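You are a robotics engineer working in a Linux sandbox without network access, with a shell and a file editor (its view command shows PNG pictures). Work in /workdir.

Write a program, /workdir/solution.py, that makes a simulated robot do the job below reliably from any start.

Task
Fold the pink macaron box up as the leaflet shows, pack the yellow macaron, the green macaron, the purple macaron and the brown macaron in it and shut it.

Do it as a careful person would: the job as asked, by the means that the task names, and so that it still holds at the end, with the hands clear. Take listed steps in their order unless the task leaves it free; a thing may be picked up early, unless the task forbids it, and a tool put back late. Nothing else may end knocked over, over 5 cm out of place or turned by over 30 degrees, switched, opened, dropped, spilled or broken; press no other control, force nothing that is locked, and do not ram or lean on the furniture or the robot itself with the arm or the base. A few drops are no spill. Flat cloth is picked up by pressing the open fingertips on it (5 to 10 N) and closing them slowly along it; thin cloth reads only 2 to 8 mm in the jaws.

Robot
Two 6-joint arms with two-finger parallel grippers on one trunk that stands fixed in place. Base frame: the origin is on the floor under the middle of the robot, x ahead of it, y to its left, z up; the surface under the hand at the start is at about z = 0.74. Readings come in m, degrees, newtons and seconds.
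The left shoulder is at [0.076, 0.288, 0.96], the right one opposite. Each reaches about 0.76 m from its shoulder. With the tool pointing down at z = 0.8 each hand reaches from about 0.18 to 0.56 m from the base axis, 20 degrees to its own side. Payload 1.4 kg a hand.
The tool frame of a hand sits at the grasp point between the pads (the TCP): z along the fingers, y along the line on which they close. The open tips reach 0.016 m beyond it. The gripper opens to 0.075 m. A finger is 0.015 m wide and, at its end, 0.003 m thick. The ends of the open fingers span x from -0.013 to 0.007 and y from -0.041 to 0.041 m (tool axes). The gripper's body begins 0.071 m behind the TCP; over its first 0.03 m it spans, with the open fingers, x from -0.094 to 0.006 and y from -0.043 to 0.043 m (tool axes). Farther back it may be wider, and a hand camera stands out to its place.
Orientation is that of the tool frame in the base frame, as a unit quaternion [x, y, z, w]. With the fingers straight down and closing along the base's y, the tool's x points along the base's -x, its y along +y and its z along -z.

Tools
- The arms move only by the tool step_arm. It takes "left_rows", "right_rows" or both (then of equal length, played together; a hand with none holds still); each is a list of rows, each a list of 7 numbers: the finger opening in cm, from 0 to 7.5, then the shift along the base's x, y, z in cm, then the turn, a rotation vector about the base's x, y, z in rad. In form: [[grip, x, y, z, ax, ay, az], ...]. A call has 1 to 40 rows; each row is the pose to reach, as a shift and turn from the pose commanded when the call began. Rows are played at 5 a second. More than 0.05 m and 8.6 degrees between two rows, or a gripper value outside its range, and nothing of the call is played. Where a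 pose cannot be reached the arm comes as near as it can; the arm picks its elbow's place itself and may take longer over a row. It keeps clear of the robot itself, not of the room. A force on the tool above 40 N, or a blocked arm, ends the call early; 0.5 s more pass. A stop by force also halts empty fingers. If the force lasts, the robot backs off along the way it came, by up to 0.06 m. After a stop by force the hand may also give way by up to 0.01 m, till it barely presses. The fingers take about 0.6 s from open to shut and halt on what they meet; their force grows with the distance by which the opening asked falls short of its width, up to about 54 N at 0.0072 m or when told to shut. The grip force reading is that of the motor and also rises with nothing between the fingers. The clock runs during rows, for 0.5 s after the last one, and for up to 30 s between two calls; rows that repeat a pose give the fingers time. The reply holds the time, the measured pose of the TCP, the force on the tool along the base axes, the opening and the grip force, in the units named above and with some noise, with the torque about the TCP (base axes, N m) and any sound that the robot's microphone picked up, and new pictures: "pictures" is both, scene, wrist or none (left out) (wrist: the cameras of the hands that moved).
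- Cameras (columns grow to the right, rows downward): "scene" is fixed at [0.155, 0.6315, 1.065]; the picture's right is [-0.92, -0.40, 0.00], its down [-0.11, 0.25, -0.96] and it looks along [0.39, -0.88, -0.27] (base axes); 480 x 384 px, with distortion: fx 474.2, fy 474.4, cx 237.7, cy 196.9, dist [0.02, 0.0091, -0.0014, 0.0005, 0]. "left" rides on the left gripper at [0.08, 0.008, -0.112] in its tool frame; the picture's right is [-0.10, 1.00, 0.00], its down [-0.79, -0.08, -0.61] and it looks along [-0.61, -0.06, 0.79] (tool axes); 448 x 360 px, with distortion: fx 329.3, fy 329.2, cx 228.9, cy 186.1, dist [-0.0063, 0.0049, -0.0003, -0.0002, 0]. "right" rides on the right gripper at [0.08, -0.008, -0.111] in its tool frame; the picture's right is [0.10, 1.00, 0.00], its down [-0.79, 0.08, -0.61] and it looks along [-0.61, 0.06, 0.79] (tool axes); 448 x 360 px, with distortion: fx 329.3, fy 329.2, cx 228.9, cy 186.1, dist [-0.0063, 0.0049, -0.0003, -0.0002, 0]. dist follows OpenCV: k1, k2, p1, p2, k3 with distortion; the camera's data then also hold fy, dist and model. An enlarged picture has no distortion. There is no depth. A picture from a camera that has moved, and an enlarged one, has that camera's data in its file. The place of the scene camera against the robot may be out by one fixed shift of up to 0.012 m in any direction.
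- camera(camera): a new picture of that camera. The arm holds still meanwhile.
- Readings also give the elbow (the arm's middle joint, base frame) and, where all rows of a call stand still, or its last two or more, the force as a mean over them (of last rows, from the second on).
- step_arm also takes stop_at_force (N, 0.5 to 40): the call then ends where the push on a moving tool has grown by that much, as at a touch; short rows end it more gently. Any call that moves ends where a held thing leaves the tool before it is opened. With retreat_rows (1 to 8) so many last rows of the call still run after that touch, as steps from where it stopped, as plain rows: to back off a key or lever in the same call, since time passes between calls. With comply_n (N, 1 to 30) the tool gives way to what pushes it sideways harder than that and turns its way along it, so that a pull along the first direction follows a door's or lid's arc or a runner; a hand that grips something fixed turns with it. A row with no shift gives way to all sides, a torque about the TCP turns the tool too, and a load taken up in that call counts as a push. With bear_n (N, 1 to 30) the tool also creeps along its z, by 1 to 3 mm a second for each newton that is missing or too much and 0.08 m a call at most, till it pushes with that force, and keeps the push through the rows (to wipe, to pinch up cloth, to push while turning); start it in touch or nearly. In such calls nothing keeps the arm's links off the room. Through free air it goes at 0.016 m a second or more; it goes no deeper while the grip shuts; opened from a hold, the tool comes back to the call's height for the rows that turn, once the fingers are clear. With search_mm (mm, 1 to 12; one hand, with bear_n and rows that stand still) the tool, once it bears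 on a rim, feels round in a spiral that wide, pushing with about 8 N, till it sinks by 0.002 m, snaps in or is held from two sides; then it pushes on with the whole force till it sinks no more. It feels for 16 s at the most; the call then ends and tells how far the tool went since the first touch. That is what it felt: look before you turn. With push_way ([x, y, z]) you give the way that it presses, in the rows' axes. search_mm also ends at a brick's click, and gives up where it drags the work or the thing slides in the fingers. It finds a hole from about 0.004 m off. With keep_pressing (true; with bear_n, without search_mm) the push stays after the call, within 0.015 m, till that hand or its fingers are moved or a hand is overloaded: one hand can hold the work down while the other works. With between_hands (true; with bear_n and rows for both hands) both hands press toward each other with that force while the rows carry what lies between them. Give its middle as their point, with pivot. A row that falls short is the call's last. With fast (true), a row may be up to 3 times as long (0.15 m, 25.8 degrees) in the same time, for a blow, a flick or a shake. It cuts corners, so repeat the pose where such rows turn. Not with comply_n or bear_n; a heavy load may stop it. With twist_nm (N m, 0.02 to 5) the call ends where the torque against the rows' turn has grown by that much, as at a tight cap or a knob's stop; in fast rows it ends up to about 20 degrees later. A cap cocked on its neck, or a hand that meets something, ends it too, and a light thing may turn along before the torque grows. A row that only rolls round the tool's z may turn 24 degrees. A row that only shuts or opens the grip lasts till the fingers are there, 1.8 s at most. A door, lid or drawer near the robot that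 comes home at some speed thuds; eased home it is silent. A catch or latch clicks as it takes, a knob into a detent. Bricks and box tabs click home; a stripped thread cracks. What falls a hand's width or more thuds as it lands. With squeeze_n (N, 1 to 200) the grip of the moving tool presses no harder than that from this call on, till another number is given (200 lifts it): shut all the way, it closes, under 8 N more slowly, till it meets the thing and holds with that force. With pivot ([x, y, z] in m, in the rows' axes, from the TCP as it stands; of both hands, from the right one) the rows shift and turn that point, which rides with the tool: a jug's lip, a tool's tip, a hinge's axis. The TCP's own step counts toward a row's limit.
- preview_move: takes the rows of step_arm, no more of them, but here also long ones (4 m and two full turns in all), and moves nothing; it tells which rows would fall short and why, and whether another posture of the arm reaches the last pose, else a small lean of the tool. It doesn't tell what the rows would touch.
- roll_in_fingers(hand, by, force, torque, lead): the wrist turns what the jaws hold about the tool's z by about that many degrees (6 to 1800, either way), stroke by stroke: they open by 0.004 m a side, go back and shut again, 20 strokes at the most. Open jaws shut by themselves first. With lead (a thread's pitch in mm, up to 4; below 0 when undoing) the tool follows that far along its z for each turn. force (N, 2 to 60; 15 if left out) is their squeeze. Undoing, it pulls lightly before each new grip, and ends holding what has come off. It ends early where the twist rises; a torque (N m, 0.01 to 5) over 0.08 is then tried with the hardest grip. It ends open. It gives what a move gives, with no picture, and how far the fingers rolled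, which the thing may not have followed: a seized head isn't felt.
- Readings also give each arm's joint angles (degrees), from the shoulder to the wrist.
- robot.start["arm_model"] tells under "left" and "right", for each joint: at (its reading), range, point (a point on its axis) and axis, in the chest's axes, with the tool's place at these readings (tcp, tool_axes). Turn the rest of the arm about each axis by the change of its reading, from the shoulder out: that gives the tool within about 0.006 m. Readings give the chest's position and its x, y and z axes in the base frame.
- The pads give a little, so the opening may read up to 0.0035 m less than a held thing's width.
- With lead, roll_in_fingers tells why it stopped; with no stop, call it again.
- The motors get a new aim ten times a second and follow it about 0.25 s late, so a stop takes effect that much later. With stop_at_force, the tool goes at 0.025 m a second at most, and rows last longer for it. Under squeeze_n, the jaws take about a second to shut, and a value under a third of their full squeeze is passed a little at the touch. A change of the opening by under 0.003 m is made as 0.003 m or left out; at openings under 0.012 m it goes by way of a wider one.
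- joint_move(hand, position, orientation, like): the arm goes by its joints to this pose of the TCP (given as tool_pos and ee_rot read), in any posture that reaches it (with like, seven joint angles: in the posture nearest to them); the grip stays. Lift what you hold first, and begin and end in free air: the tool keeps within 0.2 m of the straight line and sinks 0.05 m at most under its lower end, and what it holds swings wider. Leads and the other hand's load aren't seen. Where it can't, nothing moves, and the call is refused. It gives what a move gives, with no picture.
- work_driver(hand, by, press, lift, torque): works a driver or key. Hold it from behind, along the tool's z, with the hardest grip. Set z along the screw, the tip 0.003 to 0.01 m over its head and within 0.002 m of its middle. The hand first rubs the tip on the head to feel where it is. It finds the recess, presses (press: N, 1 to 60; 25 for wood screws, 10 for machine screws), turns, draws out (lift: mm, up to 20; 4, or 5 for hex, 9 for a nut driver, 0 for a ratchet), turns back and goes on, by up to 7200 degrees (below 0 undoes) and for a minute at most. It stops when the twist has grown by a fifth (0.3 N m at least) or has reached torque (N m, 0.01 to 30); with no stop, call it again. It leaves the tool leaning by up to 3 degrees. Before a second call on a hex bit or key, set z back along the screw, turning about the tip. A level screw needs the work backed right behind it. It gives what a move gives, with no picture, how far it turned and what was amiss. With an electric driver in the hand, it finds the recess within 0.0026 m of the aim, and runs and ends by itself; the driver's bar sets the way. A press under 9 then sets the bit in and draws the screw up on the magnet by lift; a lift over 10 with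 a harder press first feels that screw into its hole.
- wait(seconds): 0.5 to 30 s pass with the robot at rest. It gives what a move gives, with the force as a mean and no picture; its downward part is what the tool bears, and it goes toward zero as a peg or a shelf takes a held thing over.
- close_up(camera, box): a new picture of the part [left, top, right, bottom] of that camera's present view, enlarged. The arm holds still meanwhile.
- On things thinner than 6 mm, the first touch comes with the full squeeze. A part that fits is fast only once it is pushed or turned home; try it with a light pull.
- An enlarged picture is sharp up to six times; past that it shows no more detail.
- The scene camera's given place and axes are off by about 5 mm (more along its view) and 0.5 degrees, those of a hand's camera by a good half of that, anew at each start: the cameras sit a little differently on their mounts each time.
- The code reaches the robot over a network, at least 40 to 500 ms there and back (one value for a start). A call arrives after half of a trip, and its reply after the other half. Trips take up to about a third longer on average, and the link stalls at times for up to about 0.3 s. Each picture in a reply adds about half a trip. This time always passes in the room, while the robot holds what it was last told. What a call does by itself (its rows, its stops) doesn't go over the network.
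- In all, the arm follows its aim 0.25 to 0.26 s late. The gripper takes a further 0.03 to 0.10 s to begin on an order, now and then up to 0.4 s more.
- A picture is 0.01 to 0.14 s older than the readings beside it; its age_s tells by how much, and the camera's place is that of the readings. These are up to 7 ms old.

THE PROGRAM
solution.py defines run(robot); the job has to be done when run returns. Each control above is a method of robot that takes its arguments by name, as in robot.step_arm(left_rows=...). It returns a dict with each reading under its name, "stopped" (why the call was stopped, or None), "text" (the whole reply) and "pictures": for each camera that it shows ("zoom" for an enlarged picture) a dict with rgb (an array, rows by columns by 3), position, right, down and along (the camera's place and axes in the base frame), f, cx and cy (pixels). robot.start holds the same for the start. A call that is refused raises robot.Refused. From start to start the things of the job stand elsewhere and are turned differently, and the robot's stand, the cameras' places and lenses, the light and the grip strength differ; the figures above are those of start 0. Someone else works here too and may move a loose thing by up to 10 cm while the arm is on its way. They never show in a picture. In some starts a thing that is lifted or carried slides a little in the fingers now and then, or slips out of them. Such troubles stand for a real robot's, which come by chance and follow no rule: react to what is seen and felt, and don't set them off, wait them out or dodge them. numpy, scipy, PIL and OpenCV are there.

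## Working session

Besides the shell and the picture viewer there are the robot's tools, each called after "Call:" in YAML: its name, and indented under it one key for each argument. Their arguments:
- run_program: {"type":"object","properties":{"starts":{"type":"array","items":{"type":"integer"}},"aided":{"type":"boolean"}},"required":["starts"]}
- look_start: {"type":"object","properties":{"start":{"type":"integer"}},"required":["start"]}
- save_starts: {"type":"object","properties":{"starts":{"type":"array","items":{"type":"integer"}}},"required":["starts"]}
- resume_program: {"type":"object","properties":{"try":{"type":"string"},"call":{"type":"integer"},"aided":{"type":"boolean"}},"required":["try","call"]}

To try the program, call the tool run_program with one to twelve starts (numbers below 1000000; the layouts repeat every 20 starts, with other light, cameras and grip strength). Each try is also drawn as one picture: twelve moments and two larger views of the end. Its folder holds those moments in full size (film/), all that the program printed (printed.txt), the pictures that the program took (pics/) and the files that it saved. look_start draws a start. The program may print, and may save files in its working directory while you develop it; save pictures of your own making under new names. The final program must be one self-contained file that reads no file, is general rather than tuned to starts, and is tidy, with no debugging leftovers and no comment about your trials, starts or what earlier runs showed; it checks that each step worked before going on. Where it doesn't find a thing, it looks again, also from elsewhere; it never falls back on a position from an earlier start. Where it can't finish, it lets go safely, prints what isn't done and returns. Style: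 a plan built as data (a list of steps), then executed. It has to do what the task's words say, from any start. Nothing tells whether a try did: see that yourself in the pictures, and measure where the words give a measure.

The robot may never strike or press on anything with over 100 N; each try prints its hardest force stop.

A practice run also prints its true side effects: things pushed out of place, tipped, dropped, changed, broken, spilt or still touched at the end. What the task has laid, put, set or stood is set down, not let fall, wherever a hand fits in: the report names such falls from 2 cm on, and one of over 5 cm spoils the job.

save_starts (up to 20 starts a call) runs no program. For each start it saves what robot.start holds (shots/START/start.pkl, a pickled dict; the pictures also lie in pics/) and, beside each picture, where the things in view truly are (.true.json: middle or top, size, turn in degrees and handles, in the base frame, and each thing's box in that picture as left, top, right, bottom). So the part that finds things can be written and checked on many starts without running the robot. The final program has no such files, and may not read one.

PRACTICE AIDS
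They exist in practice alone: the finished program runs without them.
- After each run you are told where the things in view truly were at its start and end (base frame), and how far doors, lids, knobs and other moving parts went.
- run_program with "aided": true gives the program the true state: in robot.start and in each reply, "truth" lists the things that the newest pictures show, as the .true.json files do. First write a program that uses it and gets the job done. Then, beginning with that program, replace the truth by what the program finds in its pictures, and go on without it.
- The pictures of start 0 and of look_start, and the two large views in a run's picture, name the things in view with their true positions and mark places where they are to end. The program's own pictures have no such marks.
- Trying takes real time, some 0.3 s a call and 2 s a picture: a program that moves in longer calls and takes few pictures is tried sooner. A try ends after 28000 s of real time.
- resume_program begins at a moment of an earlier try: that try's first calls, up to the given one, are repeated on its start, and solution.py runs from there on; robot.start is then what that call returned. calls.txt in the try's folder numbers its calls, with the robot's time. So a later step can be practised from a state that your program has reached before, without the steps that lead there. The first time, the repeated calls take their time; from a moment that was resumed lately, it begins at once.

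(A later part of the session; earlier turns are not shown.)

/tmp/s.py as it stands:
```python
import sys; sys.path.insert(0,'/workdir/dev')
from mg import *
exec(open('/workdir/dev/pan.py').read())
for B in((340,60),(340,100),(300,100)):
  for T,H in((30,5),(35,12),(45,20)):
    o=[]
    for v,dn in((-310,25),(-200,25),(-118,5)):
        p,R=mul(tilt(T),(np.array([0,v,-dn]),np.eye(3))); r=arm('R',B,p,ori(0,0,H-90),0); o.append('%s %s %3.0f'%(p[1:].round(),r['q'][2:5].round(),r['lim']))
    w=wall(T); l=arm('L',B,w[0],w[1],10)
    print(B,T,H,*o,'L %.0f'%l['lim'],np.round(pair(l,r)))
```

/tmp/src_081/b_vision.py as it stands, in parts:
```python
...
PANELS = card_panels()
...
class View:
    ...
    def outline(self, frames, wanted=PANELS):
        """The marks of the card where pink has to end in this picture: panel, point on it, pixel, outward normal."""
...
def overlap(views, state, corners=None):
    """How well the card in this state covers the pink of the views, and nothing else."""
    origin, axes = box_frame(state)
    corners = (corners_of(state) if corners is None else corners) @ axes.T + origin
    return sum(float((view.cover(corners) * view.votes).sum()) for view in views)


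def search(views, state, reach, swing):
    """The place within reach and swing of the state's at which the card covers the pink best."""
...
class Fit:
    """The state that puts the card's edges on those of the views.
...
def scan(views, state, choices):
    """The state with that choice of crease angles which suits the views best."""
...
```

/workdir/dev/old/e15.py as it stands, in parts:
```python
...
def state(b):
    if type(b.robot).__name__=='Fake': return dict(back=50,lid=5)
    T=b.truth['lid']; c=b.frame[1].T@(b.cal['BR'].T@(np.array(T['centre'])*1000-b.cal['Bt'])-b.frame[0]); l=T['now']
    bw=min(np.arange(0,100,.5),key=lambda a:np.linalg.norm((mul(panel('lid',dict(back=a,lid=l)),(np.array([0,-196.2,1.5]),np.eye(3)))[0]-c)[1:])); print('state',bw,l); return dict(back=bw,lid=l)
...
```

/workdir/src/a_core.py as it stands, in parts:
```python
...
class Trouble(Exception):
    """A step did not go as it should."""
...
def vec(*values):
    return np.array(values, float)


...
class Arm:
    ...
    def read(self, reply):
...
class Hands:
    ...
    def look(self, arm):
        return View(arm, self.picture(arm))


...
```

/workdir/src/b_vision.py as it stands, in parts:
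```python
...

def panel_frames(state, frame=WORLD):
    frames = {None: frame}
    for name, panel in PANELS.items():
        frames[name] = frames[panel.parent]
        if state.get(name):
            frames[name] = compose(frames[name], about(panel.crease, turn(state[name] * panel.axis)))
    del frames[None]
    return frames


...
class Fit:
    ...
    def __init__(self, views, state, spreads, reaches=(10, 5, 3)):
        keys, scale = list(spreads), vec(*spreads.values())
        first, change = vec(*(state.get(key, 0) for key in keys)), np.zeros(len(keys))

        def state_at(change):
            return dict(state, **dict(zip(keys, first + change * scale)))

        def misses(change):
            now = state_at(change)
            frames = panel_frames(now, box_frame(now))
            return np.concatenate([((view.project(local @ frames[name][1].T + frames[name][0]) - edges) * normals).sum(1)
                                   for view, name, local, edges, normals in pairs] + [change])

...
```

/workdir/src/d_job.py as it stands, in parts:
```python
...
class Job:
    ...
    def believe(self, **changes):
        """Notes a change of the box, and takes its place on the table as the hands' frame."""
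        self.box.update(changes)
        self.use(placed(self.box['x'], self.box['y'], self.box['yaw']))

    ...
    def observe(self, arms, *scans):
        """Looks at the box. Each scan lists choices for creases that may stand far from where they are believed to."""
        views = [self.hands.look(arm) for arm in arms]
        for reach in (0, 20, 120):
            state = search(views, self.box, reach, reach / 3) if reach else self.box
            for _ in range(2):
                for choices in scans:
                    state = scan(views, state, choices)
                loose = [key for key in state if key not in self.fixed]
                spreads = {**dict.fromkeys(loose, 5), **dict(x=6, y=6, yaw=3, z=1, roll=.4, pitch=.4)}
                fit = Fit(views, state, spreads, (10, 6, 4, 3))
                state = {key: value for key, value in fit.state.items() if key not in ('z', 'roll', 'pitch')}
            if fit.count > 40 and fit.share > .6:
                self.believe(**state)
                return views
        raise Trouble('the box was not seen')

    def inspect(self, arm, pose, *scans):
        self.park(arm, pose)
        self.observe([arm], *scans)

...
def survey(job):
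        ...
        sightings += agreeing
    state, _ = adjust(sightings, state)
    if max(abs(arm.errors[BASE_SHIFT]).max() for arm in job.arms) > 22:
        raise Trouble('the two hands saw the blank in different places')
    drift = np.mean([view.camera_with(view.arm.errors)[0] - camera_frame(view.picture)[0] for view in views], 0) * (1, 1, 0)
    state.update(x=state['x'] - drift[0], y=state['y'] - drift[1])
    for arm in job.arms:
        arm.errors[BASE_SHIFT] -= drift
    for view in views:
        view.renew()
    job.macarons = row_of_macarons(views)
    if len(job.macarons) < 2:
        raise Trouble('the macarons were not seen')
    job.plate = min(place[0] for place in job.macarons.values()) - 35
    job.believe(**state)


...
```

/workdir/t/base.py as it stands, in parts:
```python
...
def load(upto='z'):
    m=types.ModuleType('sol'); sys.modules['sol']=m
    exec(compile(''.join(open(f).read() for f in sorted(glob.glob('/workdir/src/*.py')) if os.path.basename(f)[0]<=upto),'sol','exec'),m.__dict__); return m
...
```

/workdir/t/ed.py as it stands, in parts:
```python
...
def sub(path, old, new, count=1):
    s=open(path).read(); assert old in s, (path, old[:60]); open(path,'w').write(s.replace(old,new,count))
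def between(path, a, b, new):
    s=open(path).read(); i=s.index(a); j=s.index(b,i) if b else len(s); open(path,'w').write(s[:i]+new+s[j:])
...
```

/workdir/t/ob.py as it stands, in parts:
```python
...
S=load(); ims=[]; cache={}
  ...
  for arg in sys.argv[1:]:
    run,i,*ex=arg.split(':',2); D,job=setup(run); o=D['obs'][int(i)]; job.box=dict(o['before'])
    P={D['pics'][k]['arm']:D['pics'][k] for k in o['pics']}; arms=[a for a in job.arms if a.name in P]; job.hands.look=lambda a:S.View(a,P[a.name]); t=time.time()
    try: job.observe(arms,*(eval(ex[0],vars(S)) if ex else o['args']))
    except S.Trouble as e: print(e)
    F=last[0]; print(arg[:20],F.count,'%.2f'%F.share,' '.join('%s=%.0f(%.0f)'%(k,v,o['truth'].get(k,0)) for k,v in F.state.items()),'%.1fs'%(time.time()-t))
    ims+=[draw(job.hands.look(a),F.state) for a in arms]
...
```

```bash
cd /workdir; cat src/e_tray.py
```

```text
# ---------------------------------------------------------------- the sides and their ears

class Crease:
    """A crease on the table, seen in the plane of the finger that folds it."""

    def __init__(self, u, v, outward):
        self.centre, self.outward = vec(u, v, 0), vec(*outward, 0)

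    def point(self, out, up):
        return self.centre + out * self.outward + up * Z

    def push(self, inward, up):
        return up * Z - inward * self.outward

    def behind(self, angle, radius, force=0):
        """A stop on the outer face of the flap when it stands at this angle."""
        c, s = cos_sin(angle)
        return self.point(radius * c + 1.5 * s, 1.5 + radius * s - 1.5 * c), None, None, self.push(force * s, force * c)


def reach_table(job, arm, crease, width, tip, axes):
    """Sets the tip down just outside a flap's edge, and takes the height felt there as the crease's."""
    arm.tip = tip
    job.move(arm, (crease.point(width + 7, 85), axes, 75), (crease.point(width + 7, 25),))
    crease.centre[2] = job.touch(arm, crease.point(width + 5, 3.5))


def pry(job, arm, crease, width, angle):
    """Lifts a flat flap by the friction of the pad on its edge, so far that a gap stays under it."""
    height = 2
    for out, force in ((5, 0), (2, 0), (-1, 0), (-1, 1.5), (-1, 3)):
        for _ in range(3):
            job.move(arm, (crease.point(width + out, height), None, None, crease.push(force, 0)), step=1.5)
            miss = arm.at()[2] - crease.centre[2] - 2
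            height -= .6 * miss
            if abs(miss) < .7:
                break
    job.move(arm, (crease.point(width - 1, height - 3), None, None, crease.push(3, 0)), step=1, hold=2)

    def arc(z, force=16, extra=0):
        s = z / width
        c = np.sqrt(1 - s * s)
        return crease.point((width - 1) * c, z + extra), None, None, crease.push(force * c, np.interp(z, [0, 14], [-3, 4]) - force * s)

    top, pinned = width * cos_sin(angle)[1], job.holder.aimed()
    job.move_both({arm: [arc(0)], job.holder: [(pinned, None, None, crease.push(-7.2, -26))]}, hold=2)
    extra = 0
    for heights in (np.arange(.4, 6, .4), *(z + np.arange(4.) for z in np.arange(6, top - 2, 4))):
        job.move(arm, *(arc(z, extra=extra) for z in heights), step=3, hold=0)
        miss = arc(heights[-1])[0] - arm.felt()[1]
        extra += np.clip(.8 * miss[2], -2, 4)
        if miss @ crease.outward > 14:
            break
    job.move_both({arm: [arc(heights[-1], 0), (crease.point(width + 13, heights[-1]),)],
                   job.holder: [(pinned, None, None, -23 * Z)]}, step=6)


def fold_side(job, side):
    """Gets under a side and folds it well past upright, since it springs back."""
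    arm, s = job.right, SIDES[side]
    crease = Crease(71.5 * s, -32, (s, 0))

    def get_ready():
        station(job, arm, side)
        reach_table(job, arm, crease, 48, vec(7, -37.5 * s, 16), lean(90, 7 * s, -30))

    if job.angle(side) < 9:
        get_ready()
        pry(job, arm, crease, 48, 34)
        job.inspect(arm, ALONG, grid({side: (0, 30)}))
        if job.angle(side) < 4.5:
            return
    get_ready()
    job.move(arm, (crease.point(52, 2.5),), step=6)
    job.move(arm, (crease.point(45.5, 2.5), None, None, crease.push(4.8, 0)), step=2)
    stops = []
    for angle, depth, force in ((15, 6, 7.2), (22, 7, 8), (30, 8, 8), (42, 10, 8), (58, 12, 6.4)):
        stops.append((crease.behind(angle, 48)[0] - depth * crease.push(-.12, 1), None, None,
                      crease.push(force, .3 * force * cos_sin(angle)[0])))
    job.move(arm, *stops, step=3)
    angles = (75, 95, 115, 132, 144, 153, 160, 163)
    job.track(arm, [crease.behind(angle, 38, np.interp(angle, [130, 150], [5, 8])) for angle in angles])
    job.move(arm, *(crease.behind(angle, 40) for angle in angles[:0:-1]), (crease.point(12, 80),), step=8)
    job.believe(**{side: 90})


def side_choices(side):
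    """The ears of a side that has been folded far enough stand a little outward."""
    return [{side: angle, f'{side} front ear': ears, f'{side} back ear': ears}
            for angle in range(0, 101, 5) for ears in ((0, -10, -20, -30, -40) if angle > 70 else (0,))]


def fold_ear(job, side, end):
    """Sweeps an ear round with one pad, then pinches it flat against its side."""
    arm, s, name = job.left if end == 'front' else job.right, SIDES[side], f'{side} {end} ear'
    t = arm.side
    station(job, arm, f'{side} ears')

    def sweep(angle, z=None, force=2):
        cos, sin = cos_sin(angle)
        along, outside = vec(-s * sin, t * cos, 0), vec(s * cos, t * sin, 0)
        opening = np.interp(angle, [-30, 30], [60, 30])
        axes = turn(s * t * np.interp(angle, [-10, 30], [0, 38]) * Z) @ lean(-90 * t, 8 * s, 28 * t)
        pad = vec(71.5 * s, 73 * t, z or np.interp(angle, [40, 70], [12, 30])) + np.interp(angle, [-66, -50], [44, 50]) * along + 2 * outside
        return pad - s * t * opening / 2 * axes[:, 1], axes, opening, -force * outside

    def jaws(inner, outer, v, z=33, force=0):
        return vec(s * (inner + outer) / 2, t * v, z), lean(-90 * t, 0, 28 * t), outer - inner, -t * force * Y

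    job.rise(arm)
    job.move(arm, sweep(-66, 85, 0), hold=2)
    job.move(arm, sweep(-66, force=0), step=15)
    job.move(arm, *map(sweep, range(-45, 76, 15)), step=5)
    job.move(arm, sweep(45, 32, 0), sweep(30, 70, 0), jaws(62, 92, 125, 70), jaws(62, 92, 125), step=12)
    job.move(arm, jaws(48, 88, 112, force=1), jaws(35, 86, 95, force=2), jaws(33, 86, 78, force=2), step=5)
    job.move(arm, jaws(33, 83, 64, force=2), jaws(37, 77, 53, force=2), jaws(47, 72, 46, force=1), step=4)
    job.move(arm, jaws(61, 72, 46), hold=3)
    job.move(arm, jaws(3, 72, 46), jaws(3, 72, 52, 75), step=8)
    job.believe(**{name: 85})


def square_side(job, side):
    """Pushes a side that leans out back to upright."""
    arm, s = job.left, SIDES[side]
    station(job, arm, f'{side} ears')
    job.rise(arm)
    arm.tip = vec(0, 30 * s, 16)
    job.move(arm, (vec(92 * s, 40, 100), lean(-90, 0, 28), 60), (vec(92 * s, 40, 36),), (vec(80 * s, 40, 36),),
             (vec(72 * s, 40, 36), None, None, -3 * s * X), step=10, hold=3)
    job.move(arm, (vec(80 * s, 40, 36),), (vec(92 * s, 40, 36),), step=6)
    job.believe(**{side: 89})


# ---------------------------------------------------------------- the double front wall

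FRONT = ('front', 'ridge', 'inner')
TRAY = {'far': 90, 'near': 90, 'far front ear': 90, 'near front ear': 90, 'front': 90, 'ridge': 90, 'inner': 90}
STRIP_CHOICES = grid(dict(front=(0, 56), ridge=(0, 72)), 8)
FRONT_CHOICES = grid(dict(front=(15, 65), ridge=(55, 65), inner=(10, 70)), 10) + [dict(front=90, ridge=r, inner=180 - r) for r in (76, 84, 92)]


def raise_front(job):
    """Gets under the end of the front strip and stands the strip up."""
    arm = job.left
    crease = Crease(0, 127, (0, 1))

    def get_ready():
        station(job, arm, 'front')
        reach_table(job, arm, crease, 49, vec(7, 37.5, 16), lean(0, -10, 7))

    def under(angle, radius, depth, force):
        c, s = cos_sin(angle)
        return crease.point(radius * c - 50.5, radius * s - depth), None, None, crease.push(force, .3 * force * c)

    if job.angle(*FRONT) < 9:
        get_ready()
        pry(job, arm, crease, 49, 44)
        job.inspect(arm, ACROSS, grid(dict(front=(0, 8), ridge=(0, 28)), 4))
    get_ready()
    job.move(arm, (crease.point(53, 2.5),), step=6)
    job.move(arm, (crease.point(46, 2.5), None, None, crease.push(3, 0)), step=2)
    job.move(arm, under(12, 98, 7, 4), under(25, 96, 10, 4), under(45, 94, 13, 4), under(65, 93, 14, 3.5),
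             under(80, 93, 14, 3), under(90, 93, 14, 3), step=3)
    job.move(arm, under(75, 93, 14, 0), under(60, 93, 14, 0), (vec(0, 150, 90),), (vec(0, 150, 110),), step=10)
    job.believe(front=25, ridge=30, inner=0)


def tips(inner, outer, push=(0, 0), u=0):
    """A stop with the left hand's fingertips at these places (v, z) on both sides of the front strip."""
    across = vec(*outer) - inner
    return (vec(u, *(across / 2 + inner)), lean(0, 0, -np.degrees(np.arctan2(across[1], across[0]))),
            np.linalg.norm(across), vec(0, *push))


def lift_wall(job):
    """Brings the outer finger behind the front wall, and the inner one over the strip's end."""
    station(job, job.left, 'front')
    job.rise(job.left, 105)
    job.move(job.left, tips((150, 125), (190, 85)))
    job.move(job.left, tips((125, 88), (160, 30)), tips((105, 84), (125, 14)), step=7)


def crease_ridge(job):
    """Takes the strip just above the wall's top and bends it there, which makes the wall's top fold first later on."""
    arm = job.left

    def bent(wall, strip, force=0, opening=0, reach=3):
        (c, s), (cos, sin) = cos_sin(wall), cos_sin(strip)
        return vec(-4, 76.5 + 48.1 * c + reach * cos, 1.5 + 48.1 * s + reach * sin), lean(0, 0, 90 - strip), opening, force * vec(0, s, -c)

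    lift_wall(job)
    job.move(arm, tips((85, 88), (112, 25), (-1, 2)), tips((50, 72), (96, 36), (-3, 1)), tips((28, 44), (79, 42), (-4, 0), -4), step=7)
    job.move(arm, tips((60, 45), (78, 45), (-4, 0), -4), tips((66, 52), (78, 52), (-4, 2), -4), step=5)
    job.move(arm, bent(90, 90, -3, reach=2.5), hold=3)
    job.move(arm, *(bent(*stop) for stop in ((80, 92, 1), (70, 94, 2), (60, 96, 4), (45, 100, 5), (30, 104, 6),
                                             (15, 108, 7), (2, 112, 9), (0, 118, 12))), step=5, hold=3)
    job.move(arm, bent(10, 100), bent(30, 100), bent(50, 115), bent(28, 95), bent(28, 95, 0, 25), bent(28, 95, 0, 25, 65), step=6)
    job.believe(front=26, ridge=55)


def roll_front(job):
    """Rolls the inner wall over between the fingers, pinches the double wall and presses its tabs into their slots."""
    arm = job.left
    if job.angle(*FRONT) < 240:
        job.hands.heard = ''
        lift_wall(job)
        job.move(arm, tips((90, 94), (110, 23), (-1, 2)), tips((70, 98), (95, 29), (-3, 1)), tips((56, 99), (80, 31), (-4, 0)),
                 step=7, hold=2)
        job.track(arm, [tips((52, 84), (80, 31), (-4.5, 0)), tips((49, 72), (80, 31), (-4.5, 0)), tips((45, 58), (80, 32), (-3, -2))])
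        job.move(arm, tips((44, 42), (80, 33), (-1.5, -4)), tips((48, 28), (79, 27), (-1, -4)), tips((53, 16), (79, 16), (-1, -2)),
                 step=4, angle=5)
    else:
        station(job, arm, 'front')
        job.rise(arm)
        job.move(arm, tips((50, 85), (90, 85)), tips((50, 18), (90, 18)), step=15)
    job.move(arm, (vec(0, 72, 17), None, 0, 4 * Z), hold=6, squeeze_n=200)
    job.move(arm, (vec(0, 73, 17), None, 0, -4 * Z), hold=3, squeeze_n=12)
    for squeeze, z in ((12, 16), (11, 15), (9, 14), (8, 13), (7, 12), (6, 10)):
        job.move(arm, (vec(0, 73, z), None, 0, -12 * Z), step=1, hold=3, squeeze_n=squeeze)
        if 'click' in job.hands.heard:
            break
    job.move(arm, (vec(0, 73, z), None, 14, -3 * Z), (vec(0, 73, 17), None, 28), (vec(0, 73, 75),), step=8, squeeze_n=200)
    job.believe(front=90, ridge=82, inner=98)


def seat_front(job):
    """Presses the top of the double wall flat, which sinks the tabs fully."""
    arm = job.left
    job.park(job.right, ASIDE)
    job.inspect(arm, ALONG)
    arm.tip = vec(-2, 0, 16)
    for v in (67.5, 70, 65):
        job.move(arm, (vec(0, v, 80), lean(-90, 0, -17), 0))
        job.steer(arm, vec(0, v, 57))
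        job.move(arm, *((vec(0, v, z), None, None, force * vec(0, -.22, -1)) for z, force in ((54, 3), (54, 12), (53, 20), (52, 25))),
                 step=1, hold=2)
        _, reached_v, reached_z = arm.felt()[1]
        away = v + 2 if reached_z > 44 else 50 if reached_v < v else 90
        job.move(arm, (vec(0, away, 52),), (vec(0, away, 75),), step=8)
        if reached_z > 44:
            break
    job.believe(**TRAY)
    job.fixed = list(TRAY)
```

```bash
cd /workdir/t; python3 - <<'E'
s=open('ob.py').read()
s=s.replace("job.box=dict(o['before'])\n","job.box=dict(o['before']); job.fixed=list(S.TRAY) if job.box.get('front')==90 and job.box.get('far')==90 else ()\n")
s=s.replace("for k,v in F.state.items()),'%.1fs'%(time.time()-t))","for k,v in F.state.items() if k not in job.fixed),'%.1fs'%(time.time()-t),'\\n   ',' '.join('%s %d/%d'%(k,*m) for k,m in F.matched.items() if m[1]))")
open('ob.py','w').write(s)
E
python3 ob.py 085_start46:36 085_start46:37 085_start42:32 085_start42:34; python3 - <<'E'
import pickle
D=pickle.load(open('/workdir/runs/085_start46/log.pkl','rb')); print(D['obs'][37]['before'])
E
```

```text
085_start46:36 143.0 0.93 x=341(343) y=-70(-68) yaw=-0(-1) far back ear=86(87) near back ear=87(89) back=35(7) lid=-1(-0) far wing=97(97) near wing=97(96) flap=70(67) z=2(0) roll=-0(0) pitch=0(0) 0.3s 
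    floor 18/18 ridge 34/34 back 11/13 lid 5/7 far 28/28 far back ear 12/13 far wing 13/13 near back ear 22/25 near wing 0/3
the box was not seen
085_start46:37 104.0 0.55 x=344(343) y=-68(-68) yaw=-1(-1) far back ear=86(87) near back ear=87(89) back=31(35) lid=-4(-0) far wing=101(97) near wing=97(96) flap=70(67) z=1(0) roll=-0(0) pitch=0(0) 1.0s 
    floor 4/22 front 31/43 ridge 19/31 back 4/5 far 38/40 far front ear 0/9 far back ear 0/8 far wing 2/6 near front ear 6/24
085_start42:32 145.0 0.76 x=345(332) y=-85(-85) yaw=-0(-1) far back ear=88(89) near back ear=88(89) back=30(35) lid=-1(0) far wing=99(95) near wing=98(95) flap=66(66) z=1(0) roll=-0(0) pitch=0(0) 0.4s 
    floor 25/25 front 35/44 ridge 31/32 back 5/5 far 39/39 far front ear 0/11 far back ear 4/8 far wing 1/2 near front ear 5/24
the box was not seen
085_start42:34 90.0 0.57 x=276(265) y=-118(-117) yaw=20(19) far back ear=89(89) near back ear=87(88) back=32(32) lid=1(-1) far wing=96(95) near wing=98(95) flap=66(66) z=1(0) roll=0(0) pitch=0(0) 0.9s 
    front 6/40 ridge 32/32 back 3/4 far 39/40 far front ear 0/11 far back ear 3/8 far wing 1/2 near front ear 6/21
{'x': np.float64(341.30655780881665), 'y': np.float64(-70.00050428838526), 'yaw': np.float64(-0.15170245343676503), 'far': 90, 'far front ear': 90, 'far back ear': np.float64(86.05990056443478), 'near': 90, 'near front ear': 90, 'near back ear': np.float64(87.3199001768976), 'front': 90, 'ridge': 84, 'inner': 96, 'back': np.float64(35.439017233387304), 'lid': np.float64(-0.6061280464712211), 'far wing': np.float64(96.572505140168), 'near wing': np.float64(97.49869868960944), 'flap': np.float64(69.8652001404019)}
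```

View /tmp/g.png

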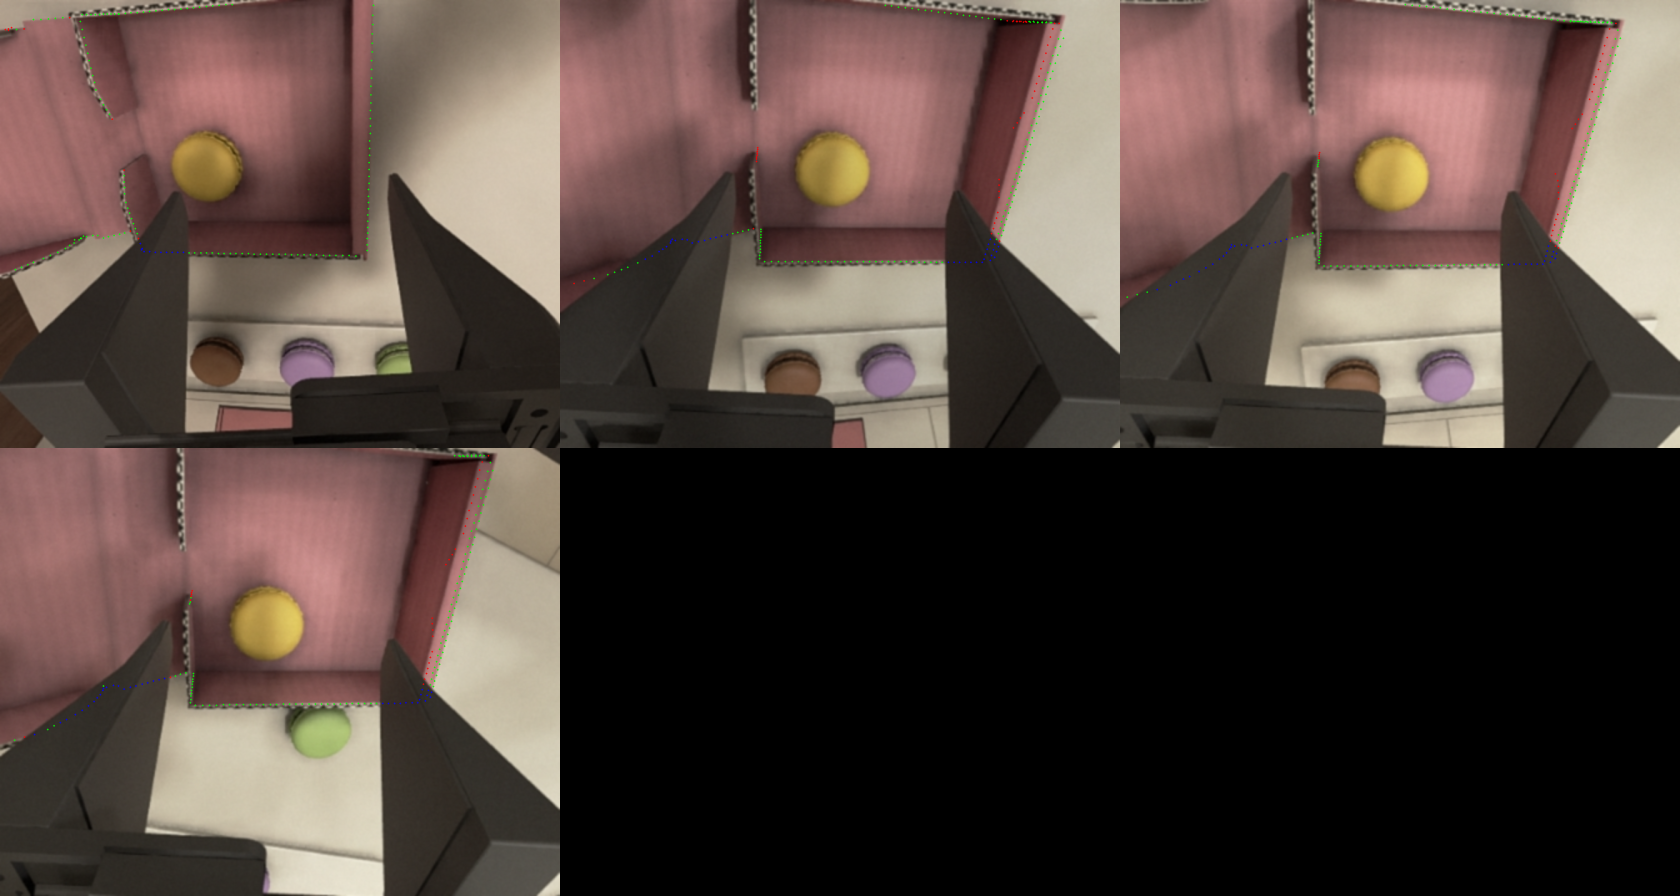

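```bash
cd /workdir/t; python3 - <<'E'
import pickle,glob,numpy as np
for d in sorted(glob.glob('/workdir/runs/0[5-9]*_start*')):
    try: D=pickle.load(open(d+'/log.pkl','rb'))
    except Exception: continue
    for i,o in enumerate(D.get('obs',[])):
        b,a=o['before'],o['after']
        if 'x' in b and 'x' in a and np.hypot(a['x']-b['x'],a['y']-b['y'])>25: print(d[-11:],i,o['n'],o.get('step'),'%.0f %.0f %.0f -> %.0f %.0f %.0f'%(b['x'],b['y'],b['yaw'],a['x'],a['y'],a['yaw']))
E
grep -il "someone\|moved by\|slip" ../runs/08*/printed.txt ../runs/08*/calls.txt | head; cat ../runs/085_start42/printed.txt | cut -c1-400 | head -30
```

```text
pack the green macaron: the green macaron was not seen
pack the green macaron: the box was not seen
pack the green macaron: the green macaron was not seen
pack the green macaron: the box was not seen
pack the green macaron: the box was not seen
pack the green macaron: the green macaron was not seen
pack the green macaron: the box was not seen
pack the green macaron: the green macaron was not seen
FAILED 22 pack the green macaron
7x2 22x5 | x=265 y=-117 yaw=19 bac=32 inn=88 nbe=88 rid=91 ffe~90 fro~89 nea=90 nw=95 fbe=89 nfe~90 fla~66 far=90 fw=95Traceback (most recent call last):
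  File "<stdin>", line 5, in <module>
AttributeError: 'list' object has no attribute 'get'
```

```bash
cd /workdir/t; python3 - <<'E'
import pickle,glob,numpy as np
for d in sorted(glob.glob('/workdir/runs/0[5-9]*_start*')):
    try: D=pickle.load(open(d+'/log.pkl','rb')); D.get
    except Exception: continue
    for i,o in enumerate(D.get('obs',[])):
        b,a=o['before'],o['after']
        if 'x' in b and 'x' in a and np.hypot(a['x']-b['x'],a['y']-b['y'])>25: print(d[-11:],i,o['n'],o.get('step'),'%.0f %.0f %.0f -> %.0f %.0f %.0f'%(b['x'],b['y'],b['yaw'],a['x'],a['y'],a['yaw']))
E
```

```text
076_start40 12 263 roll the inner wall into its slots 341 15 2 -> 336 47 4
085_start42 33 562 pack the green macaron 345 -85 -0 -> 278 -116 20
```

```bash
cd /workdir; cat t/ed.py; python3 - <<'E'
exec(open('/workdir/t/ed.py').read())
sub(B,"""            for view in views:
                names, local, pixels, normals = view.outline(frames)
""","""            for view in views:
                names, local, pixels, normals = view.outline(frames, shown)
""")
sub(B,"""        first, change = vec(*(state.get(key, 0) for key in keys)), np.zeros(len(keys))
""","""        first, change = vec(*(state.get(key, 0) for key in keys)), np.zeros(len(keys))
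        shown = [name for name in PANELS if 'front ear' not in name or state.get('inner', 0) < 80]
""")
between(D,"        views = [self.hands.look(arm) for arm in arms]\n","    def inspect(",'''        views, fits = [self.hands.look(arm) for arm in arms], []
        for reach in (0, 20, 120):
            fits.append(self.fit(views, search(views, self.box, reach, reach / 3) if reach else self.box, scans))
            if fits[-1].count > 40 and fits[-1].share > .65:
                break
        best = max(fits, key=lambda fit: min(fit.count, 60) * fit.share)
        if best.count < 40 or best.share < .5:
            raise Trouble('the box was not seen')
        self.believe(**on_table(best.state))
        return views

    def fit(self, views, state, scans):
        for _ in range(2):
            for choices in scans:
                state = scan(views, state, choices)
            loose = [key for key in state if key not in self.fixed]
            spreads = {**dict.fromkeys(loose, 5), **dict(x=6, y=6, yaw=3, z=1, roll=.4, pitch=.4)}
            fit = Fit(views, state, spreads, (10, 6, 4, 3))
            state = on_table(fit.state)
        return fit

    def confirm(self, arm):
        """Makes sure, just before the hand goes down, that the box still stands where it was seen."""
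        views = [self.hands.look(arm)]
        found = search(views, self.box, 100, 27)
        if overlap(views, found) - overlap(views, self.box) > 600:
            self.believe(**found)
            raise Trouble('the box has been moved')

''')
sub(B,"def panel_frames(",'''def on_table(state):
    return {key: value for key, value in state.items() if key not in ('z', 'roll', 'pitch')}


def panel_frames(''')
E
sed -n 68,112p src/d_job.py
```

```text
import os; os.chdir('/workdir')
def sub(path, old, new, count=1):
    s=open(path).read(); assert old in s, (path, old[:60]); open(path,'w').write(s.replace(old,new,count))
def between(path, a, b, new):
    s=open(path).read(); i=s.index(a); j=s.index(b,i) if b else len(s); open(path,'w').write(s[:i]+new+s[j:])
A,B,C,D,E,F,G,XL,Yp=['src/%s.py'%n for n in('a_core','b_vision','c_calibration','d_job','e_tray','f_lid','g_pack','x_looks','y_plan')]

    def park_away(self, arm, pose=AWAY):
        """Parks a hand at a pose that is given in the world."""
        self.use(WORLD)
        self.park(arm, pose)
        self.believe()

    def observe(self, arms, *scans):
        """Looks at the box. Each scan lists choices for creases that may stand far from where they are believed to."""
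        views, fits = [self.hands.look(arm) for arm in arms], []
        for reach in (0, 20, 120):
            fits.append(self.fit(views, search(views, self.box, reach, reach / 3) if reach else self.box, scans))
            if fits[-1].count > 40 and fits[-1].share > .65:
                break
        best = max(fits, key=lambda fit: min(fit.count, 60) * fit.share)
        if best.count < 40 or best.share < .5:
            raise Trouble('the box was not seen')
        self.believe(**on_table(best.state))
        return views

    def fit(self, views, state, scans):
        for _ in range(2):
            for choices in scans:
                state = scan(views, state, choices)
            loose = [key for key in state if key not in self.fixed]
            spreads = {**dict.fromkeys(loose, 5), **dict(x=6, y=6, yaw=3, z=1, roll=.4, pitch=.4)}
            fit = Fit(views, state, spreads, (10, 6, 4, 3))
            state = on_table(fit.state)
        return fit

    def confirm(self, arm):
        """Makes sure, just before the hand goes down, that the box still stands where it was seen."""
        views = [self.hands.look(arm)]
        found = search(views, self.box, 100, 27)
        if overlap(views, found) - overlap(views, self.box) > 600:
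            self.believe(**found)
            raise Trouble('the box has been moved')

    def inspect(self, arm, pose, *scans):
        self.park(arm, pose)
        self.observe([arm], *scans)

    def steer(self, arm, place):
        """Leads the tip to a place in free air, and makes up for how far friction leaves it short."""
        self.move(arm, (place,), step=6, hold=2)
```

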